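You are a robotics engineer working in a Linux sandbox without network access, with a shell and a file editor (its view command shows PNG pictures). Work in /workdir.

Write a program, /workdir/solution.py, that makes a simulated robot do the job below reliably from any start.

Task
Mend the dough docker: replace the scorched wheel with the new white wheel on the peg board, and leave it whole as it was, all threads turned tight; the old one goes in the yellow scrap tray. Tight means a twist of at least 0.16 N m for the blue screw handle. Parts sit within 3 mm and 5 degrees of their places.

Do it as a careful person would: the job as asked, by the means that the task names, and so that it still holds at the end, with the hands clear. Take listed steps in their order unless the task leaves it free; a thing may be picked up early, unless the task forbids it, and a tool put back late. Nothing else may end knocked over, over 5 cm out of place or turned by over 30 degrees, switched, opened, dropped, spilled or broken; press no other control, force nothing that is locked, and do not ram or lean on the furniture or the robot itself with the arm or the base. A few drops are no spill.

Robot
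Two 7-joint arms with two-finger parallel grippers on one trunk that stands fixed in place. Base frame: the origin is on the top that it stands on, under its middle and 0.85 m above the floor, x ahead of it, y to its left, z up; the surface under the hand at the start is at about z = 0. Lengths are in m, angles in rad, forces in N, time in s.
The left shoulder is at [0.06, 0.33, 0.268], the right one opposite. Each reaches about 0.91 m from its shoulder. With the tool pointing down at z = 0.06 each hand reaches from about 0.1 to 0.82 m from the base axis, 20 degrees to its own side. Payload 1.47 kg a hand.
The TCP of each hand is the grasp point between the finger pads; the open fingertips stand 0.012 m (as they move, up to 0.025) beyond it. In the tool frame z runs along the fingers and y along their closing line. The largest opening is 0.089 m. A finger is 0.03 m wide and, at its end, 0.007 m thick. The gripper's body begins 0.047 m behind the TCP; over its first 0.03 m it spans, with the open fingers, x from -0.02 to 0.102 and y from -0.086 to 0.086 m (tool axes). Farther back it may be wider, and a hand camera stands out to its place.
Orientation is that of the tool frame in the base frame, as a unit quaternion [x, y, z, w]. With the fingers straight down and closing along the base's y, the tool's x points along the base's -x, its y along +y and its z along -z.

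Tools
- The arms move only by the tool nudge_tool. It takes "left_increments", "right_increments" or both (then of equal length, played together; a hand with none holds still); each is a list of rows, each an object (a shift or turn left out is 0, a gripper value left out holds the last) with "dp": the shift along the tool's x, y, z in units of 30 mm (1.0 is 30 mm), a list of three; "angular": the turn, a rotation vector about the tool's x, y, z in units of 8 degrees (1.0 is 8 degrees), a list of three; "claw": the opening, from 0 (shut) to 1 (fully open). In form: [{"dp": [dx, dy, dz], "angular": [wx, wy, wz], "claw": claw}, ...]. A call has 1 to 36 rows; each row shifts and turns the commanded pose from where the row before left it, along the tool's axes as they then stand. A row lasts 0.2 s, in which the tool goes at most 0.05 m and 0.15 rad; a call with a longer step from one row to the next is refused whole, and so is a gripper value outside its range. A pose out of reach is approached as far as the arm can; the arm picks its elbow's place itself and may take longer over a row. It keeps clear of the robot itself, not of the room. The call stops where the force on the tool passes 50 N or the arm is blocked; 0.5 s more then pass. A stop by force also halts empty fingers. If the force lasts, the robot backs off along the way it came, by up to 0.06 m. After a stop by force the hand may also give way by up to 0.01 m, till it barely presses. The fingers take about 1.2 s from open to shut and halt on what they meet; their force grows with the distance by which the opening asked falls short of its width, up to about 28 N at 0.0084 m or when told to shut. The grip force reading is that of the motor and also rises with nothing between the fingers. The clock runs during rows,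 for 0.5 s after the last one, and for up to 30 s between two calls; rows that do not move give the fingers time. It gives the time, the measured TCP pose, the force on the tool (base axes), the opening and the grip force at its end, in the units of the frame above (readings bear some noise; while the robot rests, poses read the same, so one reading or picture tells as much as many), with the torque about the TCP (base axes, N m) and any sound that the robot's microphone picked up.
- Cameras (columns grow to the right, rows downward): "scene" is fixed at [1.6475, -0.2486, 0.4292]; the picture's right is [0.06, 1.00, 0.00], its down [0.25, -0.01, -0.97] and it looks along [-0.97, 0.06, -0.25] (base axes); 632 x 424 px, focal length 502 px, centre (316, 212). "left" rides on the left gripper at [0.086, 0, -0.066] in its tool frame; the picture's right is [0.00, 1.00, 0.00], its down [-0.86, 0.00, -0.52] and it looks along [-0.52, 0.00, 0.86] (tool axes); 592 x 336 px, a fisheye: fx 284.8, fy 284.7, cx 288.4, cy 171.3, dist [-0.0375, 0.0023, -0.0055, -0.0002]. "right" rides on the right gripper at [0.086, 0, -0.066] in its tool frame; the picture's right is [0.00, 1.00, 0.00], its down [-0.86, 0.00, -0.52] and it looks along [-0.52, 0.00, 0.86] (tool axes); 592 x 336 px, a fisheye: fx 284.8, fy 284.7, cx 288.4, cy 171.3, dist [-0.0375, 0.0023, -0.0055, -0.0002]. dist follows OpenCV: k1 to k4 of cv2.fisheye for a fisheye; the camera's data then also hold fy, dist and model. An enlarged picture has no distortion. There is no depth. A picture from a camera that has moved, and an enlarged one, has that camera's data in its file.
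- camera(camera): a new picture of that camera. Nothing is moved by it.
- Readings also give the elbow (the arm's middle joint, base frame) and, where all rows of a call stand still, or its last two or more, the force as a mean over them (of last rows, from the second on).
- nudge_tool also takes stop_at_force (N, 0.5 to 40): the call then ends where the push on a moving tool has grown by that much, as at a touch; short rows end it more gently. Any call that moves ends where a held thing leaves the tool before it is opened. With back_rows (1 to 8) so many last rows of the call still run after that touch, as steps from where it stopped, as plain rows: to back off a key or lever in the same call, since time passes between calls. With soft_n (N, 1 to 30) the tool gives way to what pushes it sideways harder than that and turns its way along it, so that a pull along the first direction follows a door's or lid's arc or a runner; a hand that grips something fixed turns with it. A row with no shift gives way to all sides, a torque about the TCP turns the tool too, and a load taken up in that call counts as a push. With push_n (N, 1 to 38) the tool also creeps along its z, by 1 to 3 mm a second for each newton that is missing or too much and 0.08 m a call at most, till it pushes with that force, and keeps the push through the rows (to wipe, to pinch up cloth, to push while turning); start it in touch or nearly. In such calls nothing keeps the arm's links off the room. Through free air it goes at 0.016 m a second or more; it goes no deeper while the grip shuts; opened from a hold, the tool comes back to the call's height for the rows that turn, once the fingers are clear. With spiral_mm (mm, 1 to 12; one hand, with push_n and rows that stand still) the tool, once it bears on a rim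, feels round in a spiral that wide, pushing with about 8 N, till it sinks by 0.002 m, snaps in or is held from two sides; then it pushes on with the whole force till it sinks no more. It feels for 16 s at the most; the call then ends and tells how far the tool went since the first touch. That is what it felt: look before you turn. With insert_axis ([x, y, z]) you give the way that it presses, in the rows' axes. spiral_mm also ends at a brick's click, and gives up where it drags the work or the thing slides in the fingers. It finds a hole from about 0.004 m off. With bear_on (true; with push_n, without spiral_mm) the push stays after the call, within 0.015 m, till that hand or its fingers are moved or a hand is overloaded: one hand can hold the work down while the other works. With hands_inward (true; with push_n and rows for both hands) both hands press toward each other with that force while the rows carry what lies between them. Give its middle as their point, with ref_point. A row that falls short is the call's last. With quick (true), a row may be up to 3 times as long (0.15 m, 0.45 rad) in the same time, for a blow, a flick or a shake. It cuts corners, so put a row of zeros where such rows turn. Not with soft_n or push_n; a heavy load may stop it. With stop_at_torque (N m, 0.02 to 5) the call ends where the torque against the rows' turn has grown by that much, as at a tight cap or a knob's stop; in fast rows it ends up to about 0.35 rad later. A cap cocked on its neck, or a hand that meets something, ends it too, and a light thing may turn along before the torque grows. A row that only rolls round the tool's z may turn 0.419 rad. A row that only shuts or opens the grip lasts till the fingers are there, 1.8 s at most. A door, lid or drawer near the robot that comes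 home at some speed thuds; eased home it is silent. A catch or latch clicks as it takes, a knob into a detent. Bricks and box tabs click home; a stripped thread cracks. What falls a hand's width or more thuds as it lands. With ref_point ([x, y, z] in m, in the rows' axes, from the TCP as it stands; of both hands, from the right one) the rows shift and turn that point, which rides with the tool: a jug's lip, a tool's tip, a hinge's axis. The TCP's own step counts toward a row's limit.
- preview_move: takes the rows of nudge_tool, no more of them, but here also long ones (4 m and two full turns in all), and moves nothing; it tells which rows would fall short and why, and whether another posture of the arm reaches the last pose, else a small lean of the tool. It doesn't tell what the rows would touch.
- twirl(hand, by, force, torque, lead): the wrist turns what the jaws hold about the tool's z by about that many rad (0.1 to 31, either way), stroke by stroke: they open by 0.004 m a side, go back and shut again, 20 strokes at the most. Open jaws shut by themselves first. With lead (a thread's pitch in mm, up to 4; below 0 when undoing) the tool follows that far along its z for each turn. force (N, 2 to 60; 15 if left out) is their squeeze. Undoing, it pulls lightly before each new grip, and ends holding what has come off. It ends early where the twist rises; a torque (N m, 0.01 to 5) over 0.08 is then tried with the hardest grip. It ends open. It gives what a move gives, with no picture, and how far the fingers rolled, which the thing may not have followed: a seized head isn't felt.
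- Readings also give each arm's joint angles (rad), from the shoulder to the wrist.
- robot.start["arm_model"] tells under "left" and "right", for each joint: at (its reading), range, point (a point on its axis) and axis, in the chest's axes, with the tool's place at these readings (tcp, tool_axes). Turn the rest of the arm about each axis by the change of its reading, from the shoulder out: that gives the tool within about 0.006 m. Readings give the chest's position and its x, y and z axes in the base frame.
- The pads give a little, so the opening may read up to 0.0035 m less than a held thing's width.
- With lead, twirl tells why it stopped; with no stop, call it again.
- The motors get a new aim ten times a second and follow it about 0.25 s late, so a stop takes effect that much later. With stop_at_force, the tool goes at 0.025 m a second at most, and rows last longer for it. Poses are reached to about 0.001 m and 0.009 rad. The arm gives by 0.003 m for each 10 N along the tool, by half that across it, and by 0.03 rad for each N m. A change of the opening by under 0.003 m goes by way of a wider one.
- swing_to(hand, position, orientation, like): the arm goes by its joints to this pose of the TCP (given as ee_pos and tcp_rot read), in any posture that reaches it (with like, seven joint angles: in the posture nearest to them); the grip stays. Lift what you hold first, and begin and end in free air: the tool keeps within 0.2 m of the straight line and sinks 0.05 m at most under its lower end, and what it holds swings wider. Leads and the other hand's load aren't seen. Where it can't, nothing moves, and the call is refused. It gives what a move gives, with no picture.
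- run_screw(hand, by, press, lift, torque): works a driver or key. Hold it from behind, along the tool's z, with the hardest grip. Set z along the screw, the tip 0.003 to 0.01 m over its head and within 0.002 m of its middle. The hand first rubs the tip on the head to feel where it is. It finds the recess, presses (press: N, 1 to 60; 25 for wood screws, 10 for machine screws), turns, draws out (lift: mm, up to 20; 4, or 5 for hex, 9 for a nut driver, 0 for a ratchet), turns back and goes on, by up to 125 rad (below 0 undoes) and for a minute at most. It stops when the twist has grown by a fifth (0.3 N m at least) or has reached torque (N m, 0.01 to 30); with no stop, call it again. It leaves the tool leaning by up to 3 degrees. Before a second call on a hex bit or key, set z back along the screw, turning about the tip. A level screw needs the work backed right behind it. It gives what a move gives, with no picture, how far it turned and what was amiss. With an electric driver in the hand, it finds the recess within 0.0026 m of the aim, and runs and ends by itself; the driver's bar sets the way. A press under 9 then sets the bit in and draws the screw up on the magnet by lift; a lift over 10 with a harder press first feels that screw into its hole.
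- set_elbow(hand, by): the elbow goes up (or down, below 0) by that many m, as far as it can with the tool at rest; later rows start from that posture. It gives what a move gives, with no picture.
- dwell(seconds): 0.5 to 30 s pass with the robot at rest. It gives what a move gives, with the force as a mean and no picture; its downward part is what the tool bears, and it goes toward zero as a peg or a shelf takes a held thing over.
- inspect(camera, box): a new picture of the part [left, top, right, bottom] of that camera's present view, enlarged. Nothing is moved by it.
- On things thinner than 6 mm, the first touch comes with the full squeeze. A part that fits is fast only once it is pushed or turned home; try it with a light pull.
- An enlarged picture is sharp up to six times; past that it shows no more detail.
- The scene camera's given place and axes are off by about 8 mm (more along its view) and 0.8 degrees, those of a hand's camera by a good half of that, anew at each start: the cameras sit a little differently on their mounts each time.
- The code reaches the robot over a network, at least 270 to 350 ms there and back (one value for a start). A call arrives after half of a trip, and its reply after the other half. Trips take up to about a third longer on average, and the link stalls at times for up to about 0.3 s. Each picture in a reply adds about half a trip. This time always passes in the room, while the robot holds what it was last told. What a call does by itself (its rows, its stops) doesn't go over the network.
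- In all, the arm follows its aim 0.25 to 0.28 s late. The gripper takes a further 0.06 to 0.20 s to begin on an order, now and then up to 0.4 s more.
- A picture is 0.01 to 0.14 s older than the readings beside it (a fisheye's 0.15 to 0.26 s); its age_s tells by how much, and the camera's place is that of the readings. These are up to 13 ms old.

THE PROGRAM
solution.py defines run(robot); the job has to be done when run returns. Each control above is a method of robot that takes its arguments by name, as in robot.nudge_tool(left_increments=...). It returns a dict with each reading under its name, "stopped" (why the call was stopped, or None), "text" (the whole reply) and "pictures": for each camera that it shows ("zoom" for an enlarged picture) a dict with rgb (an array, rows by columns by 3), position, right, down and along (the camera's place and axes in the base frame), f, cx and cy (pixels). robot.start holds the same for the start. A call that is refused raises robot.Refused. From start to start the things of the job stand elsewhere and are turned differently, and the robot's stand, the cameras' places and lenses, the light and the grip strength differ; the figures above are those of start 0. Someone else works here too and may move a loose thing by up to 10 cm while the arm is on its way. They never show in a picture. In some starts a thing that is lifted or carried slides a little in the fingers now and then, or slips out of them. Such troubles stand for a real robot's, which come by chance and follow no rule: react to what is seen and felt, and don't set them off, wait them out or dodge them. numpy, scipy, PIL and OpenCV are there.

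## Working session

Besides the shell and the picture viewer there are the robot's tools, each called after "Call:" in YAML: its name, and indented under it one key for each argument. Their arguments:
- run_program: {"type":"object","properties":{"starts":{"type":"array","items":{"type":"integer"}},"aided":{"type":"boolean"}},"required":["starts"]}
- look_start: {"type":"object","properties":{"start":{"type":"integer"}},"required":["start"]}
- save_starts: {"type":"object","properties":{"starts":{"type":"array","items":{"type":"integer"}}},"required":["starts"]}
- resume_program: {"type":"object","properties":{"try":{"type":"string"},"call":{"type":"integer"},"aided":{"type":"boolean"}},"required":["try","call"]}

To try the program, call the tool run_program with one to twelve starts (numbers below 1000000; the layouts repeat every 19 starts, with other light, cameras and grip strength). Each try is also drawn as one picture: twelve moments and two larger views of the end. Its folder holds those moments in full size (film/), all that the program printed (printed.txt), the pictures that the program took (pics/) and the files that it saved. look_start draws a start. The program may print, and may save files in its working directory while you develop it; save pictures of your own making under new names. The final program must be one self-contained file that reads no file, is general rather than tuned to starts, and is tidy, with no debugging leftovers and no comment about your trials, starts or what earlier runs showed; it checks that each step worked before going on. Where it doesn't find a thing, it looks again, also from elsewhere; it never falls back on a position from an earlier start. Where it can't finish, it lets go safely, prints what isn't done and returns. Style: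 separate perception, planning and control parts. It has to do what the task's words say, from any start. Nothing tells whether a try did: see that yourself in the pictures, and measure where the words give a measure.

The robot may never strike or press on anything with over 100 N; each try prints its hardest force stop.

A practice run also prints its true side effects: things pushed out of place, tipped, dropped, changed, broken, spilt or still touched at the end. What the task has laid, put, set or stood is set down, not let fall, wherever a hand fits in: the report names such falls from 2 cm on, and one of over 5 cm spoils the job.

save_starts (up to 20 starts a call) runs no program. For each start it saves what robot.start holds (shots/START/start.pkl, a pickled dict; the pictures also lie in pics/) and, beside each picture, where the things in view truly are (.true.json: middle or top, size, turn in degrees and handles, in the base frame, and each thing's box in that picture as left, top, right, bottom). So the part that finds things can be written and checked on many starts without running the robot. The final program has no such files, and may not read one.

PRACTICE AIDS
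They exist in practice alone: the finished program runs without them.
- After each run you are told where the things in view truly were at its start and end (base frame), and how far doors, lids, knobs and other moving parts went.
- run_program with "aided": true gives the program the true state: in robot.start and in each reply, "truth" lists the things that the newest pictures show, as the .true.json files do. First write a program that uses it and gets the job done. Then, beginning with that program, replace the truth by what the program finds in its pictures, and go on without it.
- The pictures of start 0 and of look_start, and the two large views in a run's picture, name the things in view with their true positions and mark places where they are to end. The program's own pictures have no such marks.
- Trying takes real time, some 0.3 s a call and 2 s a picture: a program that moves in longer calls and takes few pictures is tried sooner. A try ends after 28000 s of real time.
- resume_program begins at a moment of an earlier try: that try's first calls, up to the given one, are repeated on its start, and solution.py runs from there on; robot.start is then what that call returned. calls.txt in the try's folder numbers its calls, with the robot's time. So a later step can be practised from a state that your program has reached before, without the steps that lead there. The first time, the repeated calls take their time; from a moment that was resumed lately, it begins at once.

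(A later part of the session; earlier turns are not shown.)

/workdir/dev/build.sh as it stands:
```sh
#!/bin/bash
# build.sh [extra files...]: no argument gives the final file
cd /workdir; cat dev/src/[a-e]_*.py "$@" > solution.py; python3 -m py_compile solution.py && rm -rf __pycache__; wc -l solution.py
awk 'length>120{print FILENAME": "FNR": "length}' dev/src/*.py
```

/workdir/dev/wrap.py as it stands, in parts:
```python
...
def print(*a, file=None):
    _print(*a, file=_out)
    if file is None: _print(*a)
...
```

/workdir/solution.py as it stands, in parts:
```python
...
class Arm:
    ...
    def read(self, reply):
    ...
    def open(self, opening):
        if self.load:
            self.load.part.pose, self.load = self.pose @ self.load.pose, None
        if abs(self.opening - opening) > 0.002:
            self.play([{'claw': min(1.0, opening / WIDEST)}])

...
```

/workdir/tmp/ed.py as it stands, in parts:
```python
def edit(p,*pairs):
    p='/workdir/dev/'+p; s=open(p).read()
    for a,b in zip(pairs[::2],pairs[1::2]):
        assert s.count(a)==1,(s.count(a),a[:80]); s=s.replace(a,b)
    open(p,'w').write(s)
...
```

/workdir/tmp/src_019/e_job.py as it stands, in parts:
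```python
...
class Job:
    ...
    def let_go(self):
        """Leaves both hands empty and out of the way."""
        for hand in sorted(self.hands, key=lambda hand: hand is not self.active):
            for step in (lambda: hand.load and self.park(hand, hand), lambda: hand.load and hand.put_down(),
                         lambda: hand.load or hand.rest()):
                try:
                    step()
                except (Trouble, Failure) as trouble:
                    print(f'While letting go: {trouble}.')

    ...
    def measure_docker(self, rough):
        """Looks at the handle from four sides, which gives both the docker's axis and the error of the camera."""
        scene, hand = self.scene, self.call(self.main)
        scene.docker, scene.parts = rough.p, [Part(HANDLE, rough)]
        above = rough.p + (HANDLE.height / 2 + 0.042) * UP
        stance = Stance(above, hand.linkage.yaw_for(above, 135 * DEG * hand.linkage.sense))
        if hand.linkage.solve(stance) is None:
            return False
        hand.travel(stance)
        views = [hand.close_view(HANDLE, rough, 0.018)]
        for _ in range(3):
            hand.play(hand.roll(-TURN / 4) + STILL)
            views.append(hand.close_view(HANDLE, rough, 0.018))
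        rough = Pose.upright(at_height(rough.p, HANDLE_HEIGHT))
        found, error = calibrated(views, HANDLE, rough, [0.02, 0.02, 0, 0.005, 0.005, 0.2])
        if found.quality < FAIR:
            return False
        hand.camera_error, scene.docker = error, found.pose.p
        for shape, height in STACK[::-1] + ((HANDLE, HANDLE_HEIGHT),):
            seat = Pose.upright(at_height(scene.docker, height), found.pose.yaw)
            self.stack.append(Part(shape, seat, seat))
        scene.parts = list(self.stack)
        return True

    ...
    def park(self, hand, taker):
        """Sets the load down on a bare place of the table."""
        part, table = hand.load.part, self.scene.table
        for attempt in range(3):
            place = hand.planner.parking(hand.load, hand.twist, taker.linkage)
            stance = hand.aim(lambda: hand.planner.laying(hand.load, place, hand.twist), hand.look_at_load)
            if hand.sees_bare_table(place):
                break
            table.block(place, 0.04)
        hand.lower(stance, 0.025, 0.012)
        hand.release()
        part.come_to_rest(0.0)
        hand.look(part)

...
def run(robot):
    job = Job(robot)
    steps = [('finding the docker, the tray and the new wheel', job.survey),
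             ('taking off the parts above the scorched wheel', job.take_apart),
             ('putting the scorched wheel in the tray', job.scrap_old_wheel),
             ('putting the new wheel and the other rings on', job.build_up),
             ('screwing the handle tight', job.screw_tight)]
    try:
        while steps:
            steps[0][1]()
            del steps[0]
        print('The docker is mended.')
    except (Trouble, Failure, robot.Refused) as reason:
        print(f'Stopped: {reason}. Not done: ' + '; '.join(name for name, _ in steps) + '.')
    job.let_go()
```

```bash
cd /workdir; cp -r dev/src tmp/src_020; dev/build.sh dev/wrap.py
```

```text
2025 solution.py
```

Call:
run_program:
  starts: [96,97,98,99,100,101,102,103,104,105,106,107]

```text
start 96: the program ran to its end; ended at 703 s after 295 calls; force stops 0; side effects: none; picture: runs/020_start96/film.png
truly, at the start (base frame, m): white wheel middle [0.537, -0.014, 0.105], turned 135.0 degrees; red spacer middle [0.537, -0.014, 0.118], turned 135.0 degrees; white wheel middle [0.537, -0.014, 0.131], turned 135.0 degrees; red spacer middle [0.537, -0.014, 0.144], turned 135.0 degrees; white wheel middle [0.537, -0.014, 0.157], turned 135.0 degrees; red spacer middle [0.537, -0.014, 0.169], turned 135.0 degrees; white wheel middle [0.473, 0.081, 0.027], turned 124.0 degrees; red spacer middle [0.537, -0.014, 0.195], turned 135.0 degrees; white wheel middle [0.537, -0.014, 0.208], turned 135.0 degrees; steel collar middle [0.537, -0.014, 0.221], turned 135.0 degrees; blue screw handle middle [0.537, -0.014, 0.267], turned 135.0 degrees; scorched wheel middle [0.537, -0.014, 0.182], turned 135.0 degrees; docker scrap top [0.672, -0.163, 0.004], turned 135.0 degrees
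truly, at the end (base frame, m): white wheel middle [0.537, -0.014, 0.105], turned 132.0 degrees; red spacer middle [0.537, -0.014, 0.118], turned 132.0 degrees; white wheel middle [0.537, -0.014, 0.131], turned 132.0 degrees; red spacer middle [0.537, -0.014, 0.144], turned 132.0 degrees; white wheel middle [0.537, -0.014, 0.157], turned 132.0 degrees; red spacer middle [0.537, -0.014, 0.169], turned 132.0 degrees; white wheel middle [0.538, -0.013, 0.182], turned 102.0 degrees; red spacer middle [0.538, -0.014, 0.195], turned 98.0 degrees; white wheel middle [0.537, -0.014, 0.208], turned 132.0 degrees; steel collar middle [0.537, -0.014, 0.221], turned 117.0 degrees; blue screw handle middle [0.537, -0.014, 0.267], turned -46.0 degrees; scorched wheel middle [0.666, -0.162, 0.011], turned 123.0 degrees; docker scrap top [0.671, -0.164, 0.004], turned 135.0 degrees
Trying again: the spacer is not where it was.
The docker is mended.
295 calls, 2282 s

start 97: the program ran to its end; ended at 744 s after 329 calls; force stops 0; side effects: none; picture: runs/020_start97/film.png
truly, at the start (base frame, m): white wheel middle [0.608, 0.057, 0.105], turned 135.0 degrees; red spacer middle [0.608, 0.057, 0.118], turned 135.0 degrees; white wheel middle [0.608, 0.057, 0.131], turned 135.0 degrees; red spacer middle [0.608, 0.057, 0.144], turned 135.0 degrees; white wheel middle [0.608, 0.057, 0.157], turned 135.0 degrees; red spacer middle [0.608, 0.057, 0.169], turned 135.0 degrees; white wheel middle [0.44, 0.122, 0.027], turned 132.0 degrees; red spacer middle [0.608, 0.057, 0.195], turned 135.0 degrees; white wheel middle [0.608, 0.057, 0.208], turned 135.0 degrees; steel collar middle [0.608, 0.057, 0.221], turned 135.0 degrees; blue screw handle middle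 [0.608, 0.057, 0.267], turned 135.0 degrees; scorched wheel middle [0.608, 0.057, 0.182], turned 135.0 degrees; docker scrap top [0.742, -0.092, 0.004], turned 135.0 degrees
truly, at the end (base frame, m): white wheel middle [0.608, 0.056, 0.105], turned 132.0 degrees; red spacer middle [0.608, 0.056, 0.118], turned 132.0 degrees; white wheel middle [0.608, 0.056, 0.131], turned 132.0 degrees; red spacer middle [0.608, 0.056, 0.144], turned 132.0 degrees; white wheel middle [0.608, 0.056, 0.157], turned 132.0 degrees; red spacer middle [0.608, 0.056, 0.169], turned 132.0 degrees; white wheel middle [0.608, 0.057, 0.182], turned 132.0 degrees; red spacer middle [0.608, 0.057, 0.195], turned 132.0 degrees; white wheel middle [0.608, 0.057, 0.208], turned 133.0 degrees; steel collar middle [0.608, 0.057, 0.221], turned 118.0 degrees; blue screw handle middle [0.608, 0.057, 0.267], turned 75.0 degrees; scorched wheel middle [0.74, -0.095, 0.011], turned 118.0 degrees; docker scrap top [0.741, -0.093, 0.004], turned 135.0 degrees; syrup jug middle [0.163, -0.445, 0.05], turned -25.0 degrees
The docker is mended.
329 calls, 2278 s

start 98: the program ran to its end; ended at 721 s after 301 calls; force stops 0; side effects: none; picture: runs/020_start98/film.png
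truly, at the start (base frame, m): white wheel middle [0.431, 0.021, 0.105], turned 135.0 degrees; red spacer middle [0.431, 0.021, 0.118], turned 135.0 degrees; white wheel middle [0.431, 0.021, 0.131], turned 135.0 degrees; red spacer middle [0.431, 0.021, 0.144], turned 135.0 degrees; white wheel middle [0.431, 0.021, 0.157], turned 135.0 degrees; red spacer middle [0.431, 0.021, 0.169], turned 135.0 degrees; white wheel middle [0.316, 0.076, 0.027], turned 142.0 degrees; red spacer middle [0.431, 0.021, 0.195], turned 135.0 degrees; white wheel middle [0.431, 0.021, 0.208], turned 135.0 degrees; steel collar middle [0.431, 0.021, 0.221], turned 135.0 degrees; blue screw handle middle [0.431, 0.021, 0.267], turned 135.0 degrees; scorched wheel middle [0.431, 0.021, 0.182], turned 135.0 degrees; docker scrap top [0.566, -0.127, 0.004], turned 135.0 degrees; docker spindle middle [0.431, 0.021, 0.128], turned 135.0 degrees
truly, at the end (base frame, m): white wheel middle [0.431, 0.021, 0.105], turned 132.0 degrees; red spacer middle [0.431, 0.021, 0.118], turned 132.0 degrees; white wheel middle [0.431, 0.021, 0.131], turned 132.0 degrees; red spacer middle [0.431, 0.021, 0.144], turned 132.0 degrees; white wheel middle [0.431, 0.021, 0.157], turned 132.0 degrees; red spacer middle [0.431, 0.021, 0.169], turned 132.0 degrees; white wheel middle [0.432, 0.021, 0.182], turned 132.0 degrees; red spacer middle [0.431, 0.021, 0.195], turned 152.0 degrees; white wheel middle [0.432, 0.021, 0.208], turned 102.0 degrees; steel collar middle [0.432, 0.021, 0.221], turned 117.0 degrees; blue screw handle middle [0.431, 0.021, 0.267], turned 135.0 degrees; scorched wheel middle [0.563, -0.125, 0.011], turned 120.0 degrees; docker scrap top [0.566, -0.127, 0.004], turned 135.0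 degrees; tapered steel bowl middle [0.431, -0.445, 0.031], turned 135.0 degrees
The docker is mended.
301 calls, 2375 s

start 99: the program ran to its end; ended at 753 s after 320 calls; force stops 0; side effects: none; picture: runs/020_start99/film.png
truly, at the start (base frame, m): white wheel middle [0.608, 0.057, 0.105], turned 135.0 degrees; red spacer middle [0.608, 0.057, 0.118], turned 135.0 degrees; white wheel middle [0.608, 0.057, 0.131], turned 135.0 degrees; red spacer middle [0.608, 0.057, 0.144], turned 135.0 degrees; white wheel middle [0.608, 0.057, 0.157], turned 135.0 degrees; red spacer middle [0.608, 0.057, 0.169], turned 135.0 degrees; white wheel middle [0.396, 0.099, 0.027], turned 118.0 degrees; red spacer middle [0.608, 0.057, 0.195], turned 135.0 degrees; white wheel middle [0.608, 0.057, 0.208], turned 135.0 degrees; steel collar middle [0.608, 0.057, 0.221], turned 135.0 degrees; blue screw handle middle [0.608, 0.057, 0.267], turned 135.0 degrees; scorched wheel middle [0.608, 0.057, 0.182], turned 135.0 degrees; docker scrap top [0.742, -0.092, 0.004], turned 135.0 degrees; peg board middle [0.396, 0.099, 0.015], turned 118.0 degrees
truly, at the end (base frame, m): white wheel middle [0.608, 0.056, 0.105], turned 132.0 degrees; red spacer middle [0.608, 0.056, 0.118], turned 132.0 degrees; white wheel middle [0.608, 0.056, 0.131], turned 132.0 degrees; red spacer middle [0.608, 0.056, 0.144], turned 132.0 degrees; white wheel middle [0.608, 0.056, 0.157], turned 132.0 degrees; red spacer middle [0.608, 0.056, 0.169], turned 132.0 degrees; white wheel middle [0.608, 0.057, 0.182], turned 134.0 degrees; red spacer middle [0.608, 0.057, 0.195], turned 132.0 degrees; white wheel middle [0.608, 0.057, 0.208], turned 133.0 degrees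; steel collar middle [0.609, 0.057, 0.221], turned 104.0 degrees; blue screw handle middle [0.608, 0.057, 0.267], turned 75.0 degrees; scorched wheel middle [0.74, -0.092, 0.011], turned 119.0 degrees; docker scrap top [0.743, -0.092, 0.004], turned 135.0 degrees; syrup jug middle [0.163, -0.445, 0.05], turned -25.0 degrees
Trying again: the collar is not where it was.
The docker is mended.
320 calls, 2386 s

start 100: the program ran to its end; ended at 709 s after 304 calls; force stops 0; side effects: none; picture: runs/020_start100/film.png
truly, at the start (base frame, m): white wheel middle [0.431, 0.021, 0.105], turned 135.0 degrees; white wheel middle [0.431, 0.021, 0.131], turned 135.0 degrees; white wheel middle [0.431, 0.021, 0.157], turned 135.0 degrees; white wheel middle [0.317, 0.128, 0.027], turned 116.0 degrees; white wheel middle [0.431, 0.021, 0.208], turned 135.0 degrees; steel collar middle [0.431, 0.021, 0.221], turned 135.0 degrees; blue screw handle middle [0.431, 0.021, 0.267], turned 135.0 degrees; scorched wheel middle [0.431, 0.021, 0.182], turned 135.0 degrees; docker scrap top [0.566, -0.127, 0.004], turned 135.0 degrees; docker spindle middle [0.431, 0.021, 0.128], turned 135.0 degrees
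truly, at the end (base frame, m): white wheel middle [0.431, 0.021, 0.105], turned 132.0 degrees; red spacer middle [0.431, 0.021, 0.118], turned 132.0 degrees; white wheel middle [0.431, 0.021, 0.131], turned 132.0 degrees; red spacer middle [0.431, 0.021, 0.144], turned 132.0 degrees; white wheel middle [0.431, 0.021, 0.157], turned 132.0 degrees; red spacer middle [0.431, 0.021, 0.169], turned 132.0 degrees; white wheel middle [0.431, 0.021, 0.182], turned 102.0 degrees; red spacer middle [0.431, 0.021, 0.195], turned 118.0 degrees; white wheel middle [0.431, 0.021, 0.208], turned 102.0 degrees; steel collar middle [0.431, 0.021, 0.221], turned 102.0 degrees; blue screw handle middle [0.431, 0.021, 0.267], turned 78.0 degrees; scorched wheel middle [0.564, -0.125, 0.011], turned 120.0 degrees; docker scrap top [0.566, -0.127, 0.004], turned 135.0 degrees; tapered steel bowl middle [0.431, -0.445, 0.031], turned 135.0 degrees
The docker is mended.
304 calls, 2261 s

start 101: the program ran to its end; ended at 663 s after 288 calls; force stops 0; side effects: none; picture: runs/020_start101/film.png
truly, at the start (base frame, m): white wheel middle [0.467, -0.014, 0.105], turned 135.0 degrees; red spacer middle [0.467, -0.014, 0.118], turned 135.0 degrees; white wheel middle [0.467, -0.014, 0.131], turned 135.0 degrees; red spacer middle [0.467, -0.014, 0.144], turned 135.0 degrees; white wheel middle [0.467, -0.014, 0.157], turned 135.0 degrees; red spacer middle [0.467, -0.014, 0.169], turned 135.0 degrees; white wheel middle [0.281, -0.001, 0.027], turned 99.0 degrees; red spacer middle [0.467, -0.014, 0.195], turned 135.0 degrees; white wheel middle [0.467, -0.014, 0.208], turned 135.0 degrees; steel collar middle [0.467, -0.014, 0.221], turned 135.0 degrees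; blue screw handle middle [0.467, -0.014, 0.267], turned 135.0 degrees; scorched wheel middle [0.467, -0.014, 0.182], turned 135.0 degrees; docker scrap top [0.601, -0.163, 0.004], turned 135.0 degrees; docker spindle middle [0.467, -0.014, 0.128], turned 135.0 degrees; pastry brush middle [0.269, -0.226, 0.005], turned 147.0 degrees
truly, at the end (base frame, m): white wheel middle [0.467, -0.014, 0.105], turned 132.0 degrees; red spacer middle [0.467, -0.014, 0.118], turned 132.0 degrees; white wheel middle [0.467, -0.014, 0.131], turned 132.0 degrees; red spacer middle [0.467, -0.014, 0.144], turned 132.0 degrees; white wheel middle [0.467, -0.014, 0.157], turned 132.0 degrees; red spacer middle [0.467, -0.014, 0.169], turned 132.0 degrees; white wheel middle [0.467, -0.014, 0.182], turned 102.0 degrees; red spacer middle [0.467, -0.015, 0.195], turned 133.0 degrees; white wheel middle [0.467, -0.015, 0.208], turned 132.0 degrees; steel collar middle [0.467, -0.015, 0.221], turned 132.0 degrees; blue screw handle middle [0.467, -0.014, 0.267], turned 137.0 degrees; scorched wheel middle [0.6, -0.163, 0.011], turned 115.0 degrees; docker scrap top [0.601, -0.163, 0.004], turned 135.0 degrees; pastry brush middle [0.269, -0.226, 0.005], turned 147.0 degrees
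The docker is mended.
288 calls, 2338 s

start 102: the program ran to its end; ended at 668 s after 287 calls; force stops 0; side effects: none; picture: runs/020_start102/film.png
truly, at the start (base frame, m): white wheel middle [0.431, 0.021, 0.105], turned 135.0 degrees; red spacer middle [0.431, 0.021, 0.118], turned 135.0 degrees; white wheel middle [0.431, 0.021, 0.131], turned 135.0 degrees; red spacer middle [0.431, 0.021, 0.144], turned 135.0 degrees; white wheel middle [0.431, 0.021, 0.157], turned 135.0 degrees; red spacer middle [0.431, 0.021, 0.169], turned 135.0 degrees; white wheel middle [0.26, 0.209, 0.027], turned 118.0 degrees; red spacer middle [0.431, 0.021, 0.195], turned 135.0 degrees; white wheel middle [0.431, 0.021, 0.208], turned 135.0 degrees; steel collar middle [0.431, 0.021, 0.221], turned 135.0 degrees; blue screw handle middle [0.431, 0.021, 0.267], turned 135.0 degrees; scorched wheel middle [0.431, 0.021, 0.182], turned 135.0 degrees; docker scrap top [0.566, -0.127, 0.004], turned 135.0 degrees
truly, at the end (base frame, m): white wheel middle [0.431, 0.021, 0.105], turned 132.0 degrees; red spacer middle [0.431, 0.021, 0.118], turned 132.0 degrees; white wheel middle [0.431, 0.021, 0.131], turned 132.0 degrees; red spacer middle [0.431, 0.021, 0.144], turned 132.0 degrees; white wheel middle [0.431, 0.021, 0.157], turned 132.0 degrees; red spacer middle [0.431, 0.021, 0.169], turned 132.0 degrees; white wheel middle [0.432, 0.021, 0.182], turned 102.0 degrees; red spacer middle [0.432, 0.021, 0.195], turned 117.0 degrees; white wheel middle [0.432, 0.021, 0.208], turned 132.0 degrees; steel collar middle [0.432, 0.021, 0.221], turned 117.0 degrees; blue screw handle middle [0.431, 0.021, 0.267], turned 76.0 degrees; scorched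 wheel middle [0.563, -0.124, 0.011], turned 120.0 degrees; docker scrap top [0.566, -0.127, 0.004], turned 135.0 degrees; tapered steel bowl middle [0.431, -0.445, 0.031], turned 135.0 degrees
The docker is mended.
287 calls, 2377 s

start 103: the program ran to its end; ended at 732 s after 314 calls; force stops 0; side effects: none; picture: runs/020_start103/film.png
truly, at the start (base frame, m): white wheel middle [0.608, 0.057, 0.105], turned 135.0 degrees; red spacer middle [0.608, 0.057, 0.118], turned 135.0 degrees; white wheel middle [0.608, 0.057, 0.131], turned 135.0 degrees; red spacer middle [0.608, 0.057, 0.144], turned 135.0 degrees; white wheel middle [0.608, 0.057, 0.157], turned 135.0 degrees; red spacer middle [0.608, 0.057, 0.169], turned 135.0 degrees; white wheel middle [0.432, 0.032, 0.027], turned 134.0 degrees; red spacer middle [0.608, 0.057, 0.195], turned 135.0 degrees; white wheel middle [0.608, 0.057, 0.208], turned 135.0 degrees; steel collar middle [0.608, 0.057, 0.221], turned 135.0 degrees; blue screw handle middle [0.608, 0.057, 0.267], turned 135.0 degrees; scorched wheel middle [0.608, 0.057, 0.182], turned 135.0 degrees; docker scrap top [0.742, -0.092, 0.004], turned 135.0 degrees
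truly, at the end (base frame, m): white wheel middle [0.608, 0.057, 0.105], turned 132.0 degrees; red spacer middle [0.608, 0.057, 0.118], turned 132.0 degrees; white wheel middle [0.608, 0.057, 0.131], turned 132.0 degrees; red spacer middle [0.608, 0.057, 0.144], turned 132.0 degrees; white wheel middle [0.608, 0.057, 0.157], turned 132.0 degrees; red spacer middle [0.608, 0.056, 0.169], turned 132.0 degrees; white wheel middle [0.608, 0.056, 0.182], turned 132.0 degrees; red spacer middle [0.608, 0.057, 0.195], turned 132.0 degrees; white wheel middle [0.608, 0.057, 0.208], turned 133.0 degrees; steel collar middle [0.608, 0.057, 0.221], turned 88.0 degrees; blue screw handle middle [0.608, 0.057, 0.267], turned 78.0 degrees; scorched wheel middle [0.738, -0.092, 0.011], turned 119.0 degrees; docker scrap top [0.742, -0.092, 0.004], turned 135.0 degrees; syrup jug middle [0.163, -0.445, 0.05], turned -25.0 degrees
The docker is mended.
314 calls, 2358 s

start 104: the program ran to its end; ended at 773 s after 351 calls; force stops 0; side effects: none; picture: runs/020_start104/film.png
truly, at the start (base frame, m): white wheel middle [0.467, -0.014, 0.105], turned 135.0 degrees; red spacer middle [0.467, -0.014, 0.118], turned 135.0 degrees; white wheel middle [0.467, -0.014, 0.131], turned 135.0 degrees; red spacer middle [0.467, -0.014, 0.144], turned 135.0 degrees; white wheel middle [0.467, -0.014, 0.157], turned 135.0 degrees; red spacer middle [0.467, -0.014, 0.169], turned 135.0 degrees; white wheel middle [0.317, 0.159, 0.027], turned 162.0 degrees; red spacer middle [0.467, -0.014, 0.195], turned 135.0 degrees; white wheel middle [0.467, -0.014, 0.208], turned 135.0 degrees; steel collar middle [0.467, -0.014, 0.221], turned 135.0 degrees; blue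 screw handle middle [0.467, -0.014, 0.267], turned 135.0 degrees; scorched wheel middle [0.467, -0.014, 0.182], turned 135.0 degrees; docker scrap top [0.601, -0.163, 0.004], turned 135.0 degrees; docker spindle middle [0.467, -0.014, 0.128], turned 135.0 degrees
truly, at the end (base frame, m): white wheel middle [0.467, -0.014, 0.105], turned 132.0 degrees; red spacer middle [0.467, -0.014, 0.118], turned 132.0 degrees; white wheel middle [0.467, -0.014, 0.131], turned 132.0 degrees; red spacer middle [0.467, -0.014, 0.144], turned 132.0 degrees; white wheel middle [0.467, -0.014, 0.157], turned 132.0 degrees; red spacer middle [0.467, -0.014, 0.169], turned 132.0 degrees; white wheel middle [0.467, -0.015, 0.182], turned 162.0 degrees; red spacer middle [0.467, -0.015, 0.195], turned 102.0 degrees; white wheel middle [0.467, -0.015, 0.208], turned 132.0 degrees; steel collar middle [0.467, -0.015, 0.221], turned 132.0 degrees; blue screw handle middle [0.467, -0.014, 0.267], turned 74.0 degrees; scorched wheel middle [0.601, -0.162, 0.011], turned 120.0 degrees; docker scrap top [0.601, -0.163, 0.004], turned 135.0 degrees; pastry brush middle [0.269, -0.226, 0.005], turned 147.0 degrees
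Trying again: the white wheel is not where it was.
Trying again: the handle has met something on its way down.
The docker is mended.
351 calls, 2508 s

start 105: the program ran to its end; ended at 730 s after 313 calls; force stops 0; side effects: none; picture: runs/020_start105/film.png
truly, at the start (base frame, m): white wheel middle [0.608, 0.057, 0.105], turned 135.0 degrees; white wheel middle [0.608, 0.057, 0.131], turned 135.0 degrees; red spacer middle [0.608, 0.057, 0.144], turned 135.0 degrees; white wheel middle [0.608, 0.057, 0.157], turned 135.0 degrees; red spacer middle [0.608, 0.057, 0.169], turned 135.0 degrees; white wheel middle [0.442, 0.152, 0.027], turned 160.0 degrees; red spacer middle [0.608, 0.057, 0.195], turned 135.0 degrees; white wheel middle [0.608, 0.057, 0.208], turned 135.0 degrees; steel collar middle [0.608, 0.057, 0.221], turned 135.0 degrees; blue screw handle middle [0.608, 0.057, 0.267], turned 135.0 degrees; scorched wheel middle [0.608, 0.057, 0.182], turned 135.0 degrees; docker scrap top [0.742, -0.092, 0.004], turned 135.0 degrees; pastry brush middle [0.41, -0.156, 0.005], turned 147.0 degrees
truly, at the end (base frame, m): white wheel middle [0.608, 0.056, 0.105], turned 132.0 degrees; red spacer middle [0.608, 0.056, 0.118], turned 132.0 degrees; white wheel middle [0.608, 0.056, 0.131], turned 132.0 degrees; red spacer middle [0.608, 0.056, 0.144], turned 132.0 degrees; white wheel middle [0.608, 0.056, 0.157], turned 132.0 degrees; red spacer middle [0.608, 0.056, 0.169], turned 132.0 degrees; white wheel middle [0.609, 0.057, 0.182], turned 162.0 degrees; red spacer middle [0.608, 0.057, 0.195], turned 152.0 degrees; white wheel middle [0.608, 0.057, 0.208], turned 132.0 degrees; steel collar middle [0.608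, 0.057, 0.221], turned 117.0 degrees; blue screw handle middle [0.608, 0.057, 0.267], turned 77.0 degrees; scorched wheel middle [0.741, -0.093, 0.011], turned 119.0 degrees; docker scrap top [0.742, -0.092, 0.004], turned 135.0 degrees; syrup jug middle [0.163, -0.445, 0.05], turned -25.0 degrees
The docker is mended.
313 calls, 2297 s

start 106: the program ran to its end; ended at 721 s after 304 calls; force stops 0; side effects: none; picture: runs/020_start106/film.png
truly, at the start (base frame, m): white wheel middle [0.431, -0.05, 0.105], turned 135.0 degrees; white wheel middle [0.431, -0.05, 0.131], turned 135.0 degrees; white wheel middle [0.431, -0.05, 0.157], turned 135.0 degrees; white wheel middle [0.295, 0.005, 0.027], turned 107.0 degrees; white wheel middle [0.431, -0.05, 0.208], turned 135.0 degrees; steel collar middle [0.431, -0.05, 0.221], turned 135.0 degrees; blue screw handle middle [0.431, -0.05, 0.267], turned 135.0 degrees; scorched wheel middle [0.431, -0.05, 0.182], turned 135.0 degrees; docker scrap top [0.566, -0.198, 0.004], turned 135.0 degrees; docker spindle middle [0.431, -0.05, 0.128], turned 135.0 degrees; pastry brush middle [0.233, -0.262, 0.005], turned 147.0 degrees
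truly, at the end (base frame, m): white wheel middle [0.431, -0.049, 0.105], turned 132.0 degrees; white wheel middle [0.431, -0.049, 0.131], turned 132.0 degrees; red spacer middle [0.431, -0.049, 0.144], turned 132.0 degrees; white wheel middle [0.431, -0.049, 0.157], turned 132.0 degrees; red spacer middle [0.431, -0.049, 0.169], turned 132.0 degrees; white wheel middle [0.431, -0.05, 0.182], turned 102.0 degrees; red spacer middle [0.431, -0.05, 0.195], turned 132.0 degrees; white wheel middle [0.432, -0.049, 0.208], turned 133.0 degrees; steel collar middle [0.431, -0.049, 0.221], turned 133.0 degrees; blue screw handle middle [0.431, -0.05, 0.267], turned 78.0 degrees; scorched wheel middle [0.566, -0.199, 0.011], turned 119.0 degrees; docker scrap top [0.566, -0.198, 0.004], turned 135.0 degrees; pastry brush middle [0.233, -0.262, 0.005], turned 147.0 degrees
The docker is mended.
304 calls, 2361 s

start 107: the program ran to its end; ended at 720 s after 301 calls; force stops 0; side effects: none; picture: runs/020_start107/film.png
truly, at the start (base frame, m): white wheel middle [0.608, 0.057, 0.105], turned 135.0 degrees; red spacer middle [0.608, 0.057, 0.118], turned 135.0 degrees; white wheel middle [0.608, 0.057, 0.131], turned 135.0 degrees; red spacer middle [0.608, 0.057, 0.144], turned 135.0 degrees; white wheel middle [0.608, 0.057, 0.157], turned 135.0 degrees; red spacer middle [0.608, 0.057, 0.169], turned 135.0 degrees; white wheel middle [0.437, 0.087, 0.027], turned 138.0 degrees; red spacer middle [0.608, 0.057, 0.195], turned 135.0 degrees; white wheel middle [0.608, 0.057, 0.208], turned 135.0 degrees; steel collar middle [0.608, 0.057, 0.221], turned 135.0 degrees; blue screw handle middle [0.608, 0.057, 0.267], turned 135.0 degrees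; scorched wheel middle [0.608, 0.057, 0.182], turned 135.0 degrees; docker scrap top [0.742, -0.092, 0.004], turned 135.0 degrees; pastry brush middle [0.41, -0.156, 0.005], turned 147.0 degrees
truly, at the end (base frame, m): white wheel middle [0.608, 0.057, 0.105], turned 132.0 degrees; red spacer middle [0.608, 0.057, 0.118], turned 132.0 degrees; white wheel middle [0.608, 0.057, 0.131], turned 132.0 degrees; red spacer middle [0.608, 0.057, 0.144], turned 132.0 degrees; white wheel middle [0.608, 0.057, 0.157], turned 132.0 degrees; red spacer middle [0.608, 0.057, 0.169], turned 132.0 degrees; white wheel middle [0.609, 0.056, 0.182], turned 132.0 degrees; red spacer middle [0.609, 0.056, 0.195], turned 10.0 degrees; white wheel middle [0.609, 0.056, 0.208], turned 132.0 degrees; steel collar middle [0.609, 0.056, 0.221], turned 131.0 degrees; blue screw handle middle [0.608, 0.057, 0.267], turned 75.0 degrees; scorched wheel middle [0.741, -0.092, 0.011], turned 119.0 degrees; docker scrap top [0.743, -0.092, 0.004], turned 135.0 degrees; syrup jug middle [0.163, -0.445, 0.05], turned -25.0 degrees
Trying again: the spacer slipped out of the left hand.
The docker is mended.
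301 calls, 2333 s
```

```bash
cd /workdir; for s in 96 97 98 99 100 101 102 103 104 105 106 107; do f=runs/020_start$s/log.txt; echo "-- $s: twists $(grep 'tighten n' $f | grep -o 'tz [-0-9.]*' | awk '{printf "%s ", $2}') | maxF $(grep -o ' f [-0-9.]* [-0-9.]* [-0-9.]*' $f | awk '{m=sqrt($2*$2+$3*$3+$4*$4); if(m>M)M=m} END{printf "%.1f", M}') | $(grep -o "heard: [a-z ]*\|leant on" $f | sort | uniq -c | tr '\n' ' ')"; done; cat runs/020_start104/printed.txt; tail -3 runs/020_start104/calls.txt | cut -c1-200
```

```text
-- 96: twists 0.08 0.18 0.21 0.24 0.24 0.27 0.30  | maxF 2.0 | 
-- 97: twists 0.20 0.21 0.23 0.27 0.28  | maxF 3.6 | 
-- 98: twists 0.05 0.17 0.22 0.24 0.28 0.27  | maxF 3.3 | 
-- 99: twists 0.01 0.18 0.20 0.29 0.27  | maxF 3.7 | 
-- 100: twists 0.02 0.19 0.20 0.23 0.27 0.26  | maxF 4.3 | 
-- 101: twists 0.12 0.12 0.23 0.24 0.23 0.26 0.30  | maxF 3.3 | 
-- 102: twists 0.01 0.05 0.22 0.21 0.27 0.33  | maxF 2.6 | 
-- 103: twists 0.04 0.19 0.22 0.28 0.31  | maxF 3.3 | 
-- 104: twists -0.02 0.17 0.20 0.24 0.25 0.27 0.28  | maxF 3.6 | 
-- 105: twists 0.09 0.18 0.24 0.26 0.29  | maxF 3.3 | 
-- 106: twists 0.05 0.14 0.18 0.21 0.30  | maxF 3.3 | 
-- 107: twists 0.12 0.26 0.26  | maxF 3.5 |       1 heard: thud 
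Trying again: the white wheel is not where it was.
Trying again: the handle has met something on its way down.
The docker is mended.
351 calls, 2508 s
349 766.5 s inspect
350 768.8 s nudge_tool
351 773.3 s swing_to
```

View /workdir/runs/020_start107/film.png

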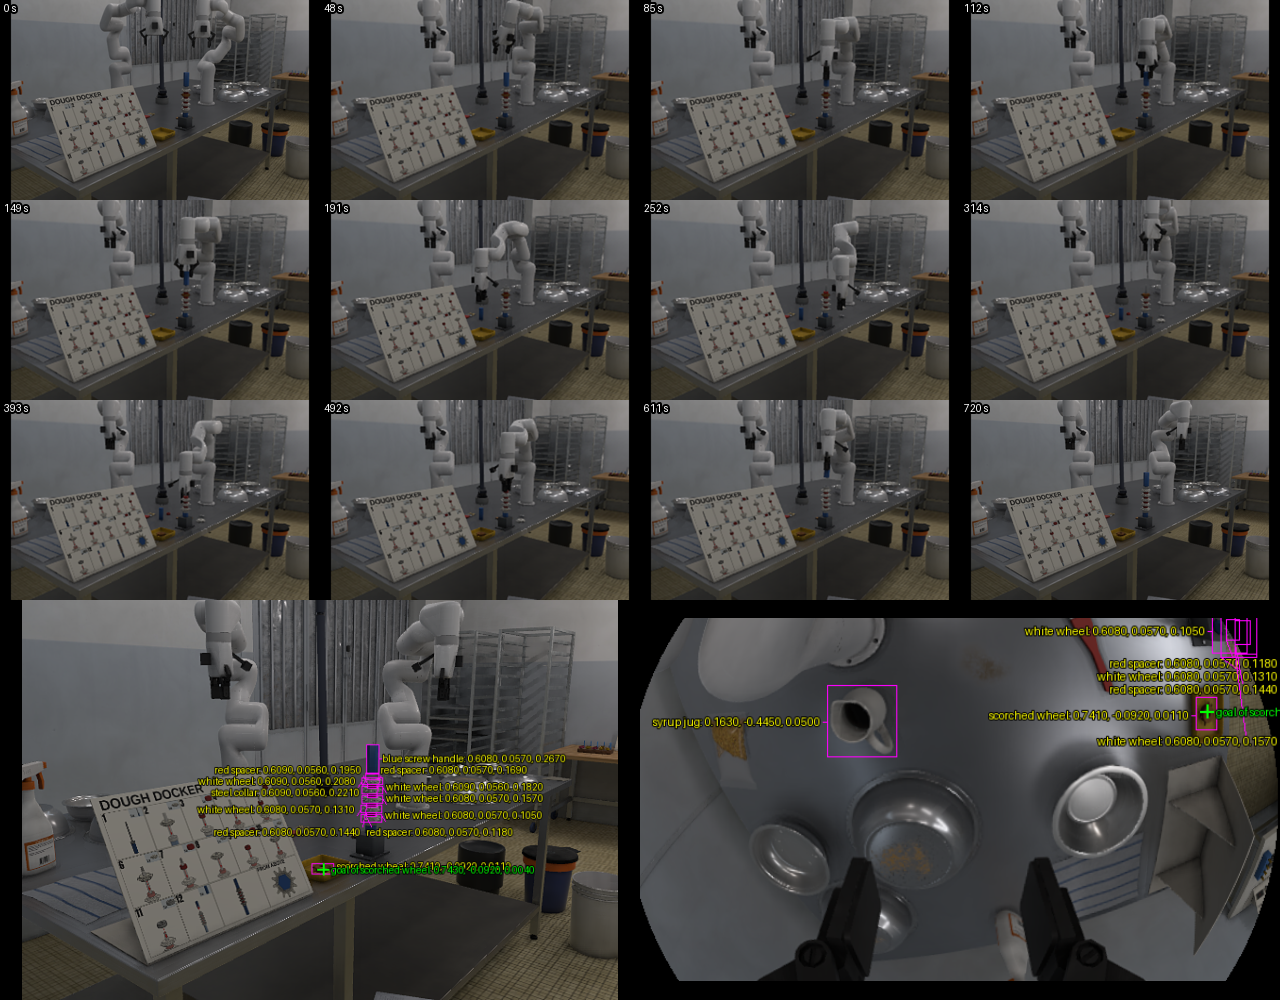

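```bash
cd /workdir/tmp; cat > e.py <<'EOF'
from ed import *
edit('src/e_job.py',
'''    except (Trouble, Failure, robot.Refused) as reason:
        print(f'Stopped''', '''    except Exception as reason:  # Whatever has ended the job, the hands still have to let go.
        print(f'Stopped''',
'''                except (Trouble, Failure) as trouble:
                    print(f'While letting go''', '''                except (Trouble, Failure, hand.robot.Refused) as trouble:
                    print(f'While letting go''')
EOF
python3 e.py; cd ..; dev/build.sh; python3 - <<'EOF'
import ast,re,collections
s=open('/workdir/solution.py').read(); t=ast.parse(s)
words=collections.Counter(re.findall(r'[A-Za-z_]\w*',s))
for n in ast.walk(t):
    if isinstance(n,(ast.FunctionDef,ast.ClassDef)) and words[n.name]<2: print('unused def',n.name)
for n in t.body:
    if isinstance(n,ast.Assign):
        for x in ast.walk(n.targets[0]):
            if isinstance(x,ast.Name) and words[x.id]<2: print('unused const',x.id)
for f in ast.walk(t):
    if isinstance(f,ast.FunctionDef):
        loads={x.id for x in ast.walk(f) if isinstance(x,ast.Name) and isinstance(x.ctx,ast.Load)}
        for x in ast.walk(f):
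            if isinstance(x,ast.Name) and isinstance(x.ctx,ast.Store) and x.id not in loads and x.id!='_': print('unused local',f.name,x.id)
        for a in f.args.args:
            if a.arg not in loads and a.arg!='self': print('unused arg',f.name,a.arg)
EOF
grep -n -i -E "truth|open\(['\"]|pickle|debug|trial|earlier run|TODO|import " solution.py; grep -n '#' solution.py | grep -v '====' ; grep -n 'print(' solution.py
```

```text
1941 solution.py
unused def run
unused def __matmul__
unused local park attempt
6:import itertools
7:import math
8:from collections import namedtuple
9:from dataclasses import dataclass, field, replace
11:import cv2
12:import numpy as np
13:from scipy import ndimage
14:from scipy.spatial.transform import Rotation
17:# Model: geometry, the docker's parts and the hand
170:# The docker stands upright in its holder. The stack is listed from the top, as far down as the fingers reach.
264:# Perception: pictures in, poses out
810:# Planning: where a hand is to be, and which way it gets there
1222:# Control: one arm, its jaws and its camera
1569:# The job
1592:    # ---- the steps ----
1642:    # ---- finding things ----
1811:    # ---- moving parts ----
1939:    except Exception as reason:  # Whatever has ended the job, the hands still have to let go.
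1640:                    print(f'While letting go: {trouble}.')
1663:                    print(f'Looking from elsewhere: {trouble}.')
1725:        print(f'The {hand.name} camera is taken as it is given.')
1823:                print(f'Trying again: {trouble}.')
1938:        print('The docker is mended.')
1940:        print(f'Stopped: {reason}. Not done: ' + '; '.join(name for name, _ in steps) + '.')
```

```bash
cd /workdir/tmp; python3 - <<'EOF'
from ed import *
edit('src/e_job.py','''        for attempt in range(3):
            place = hand.planner.parking''','''        for _ in range(3):
            place = hand.planner.parking''')
EOF
cd ..; dev/build.sh; cp -r dev/src tmp/src_021; cp solution.py tmp/final_021.py; cd dev; OMP_NUM_THREADS=1 timeout 300 python3 mock.py 0 3 0 | cut -c1-150; cd ..; cmp solution.py tmp/final_021.py && tail -22 solution.py
```

```text
1941 solution.py
0 0 sim 526 calls 201 pics 50 swings 11 short 0.00 cpu 34 [] ['The docker is mended.']
1 1 sim 525 calls 201 pics 50 swings 11 short 0.00 cpu 37 [] ['The docker is mended.']
2 2 sim 529 calls 201 pics 50 swings 11 short 0.00 cpu 52 [] ['The docker is mended.']
        part.loose, part.pose = False, part.seat
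        hand.look(part, 0.006)
        askew = part.shape.spike_tip and abs(part.pose.yaw - part.seat.yaw) > 4 * DEG
        if askew or abs(part.pose.p[2] - part.seat.p[2]) > 0.002:
            raise Trouble(f'the {part.name} does not sit right')


def run(robot):
    job = Job(robot)
    steps = [('finding the docker, the tray and the new wheel', job.survey),
             ('taking off the parts above the scorched wheel', job.take_apart),
             ('putting the scorched wheel in the tray', job.scrap_old_wheel),
             ('putting the new wheel and the other rings on', job.build_up),
             ('screwing the handle tight', job.screw_tight)]
    try:
        while steps:
            steps[0][1]()
            del steps[0]
        print('The docker is mended.')
    except Exception as reason:  # Whatever has ended the job, the hands still have to let go.
        print(f'Stopped: {reason}. Not done: ' + '; '.join(name for name, _ in steps) + '.')
    job.let_go()
```

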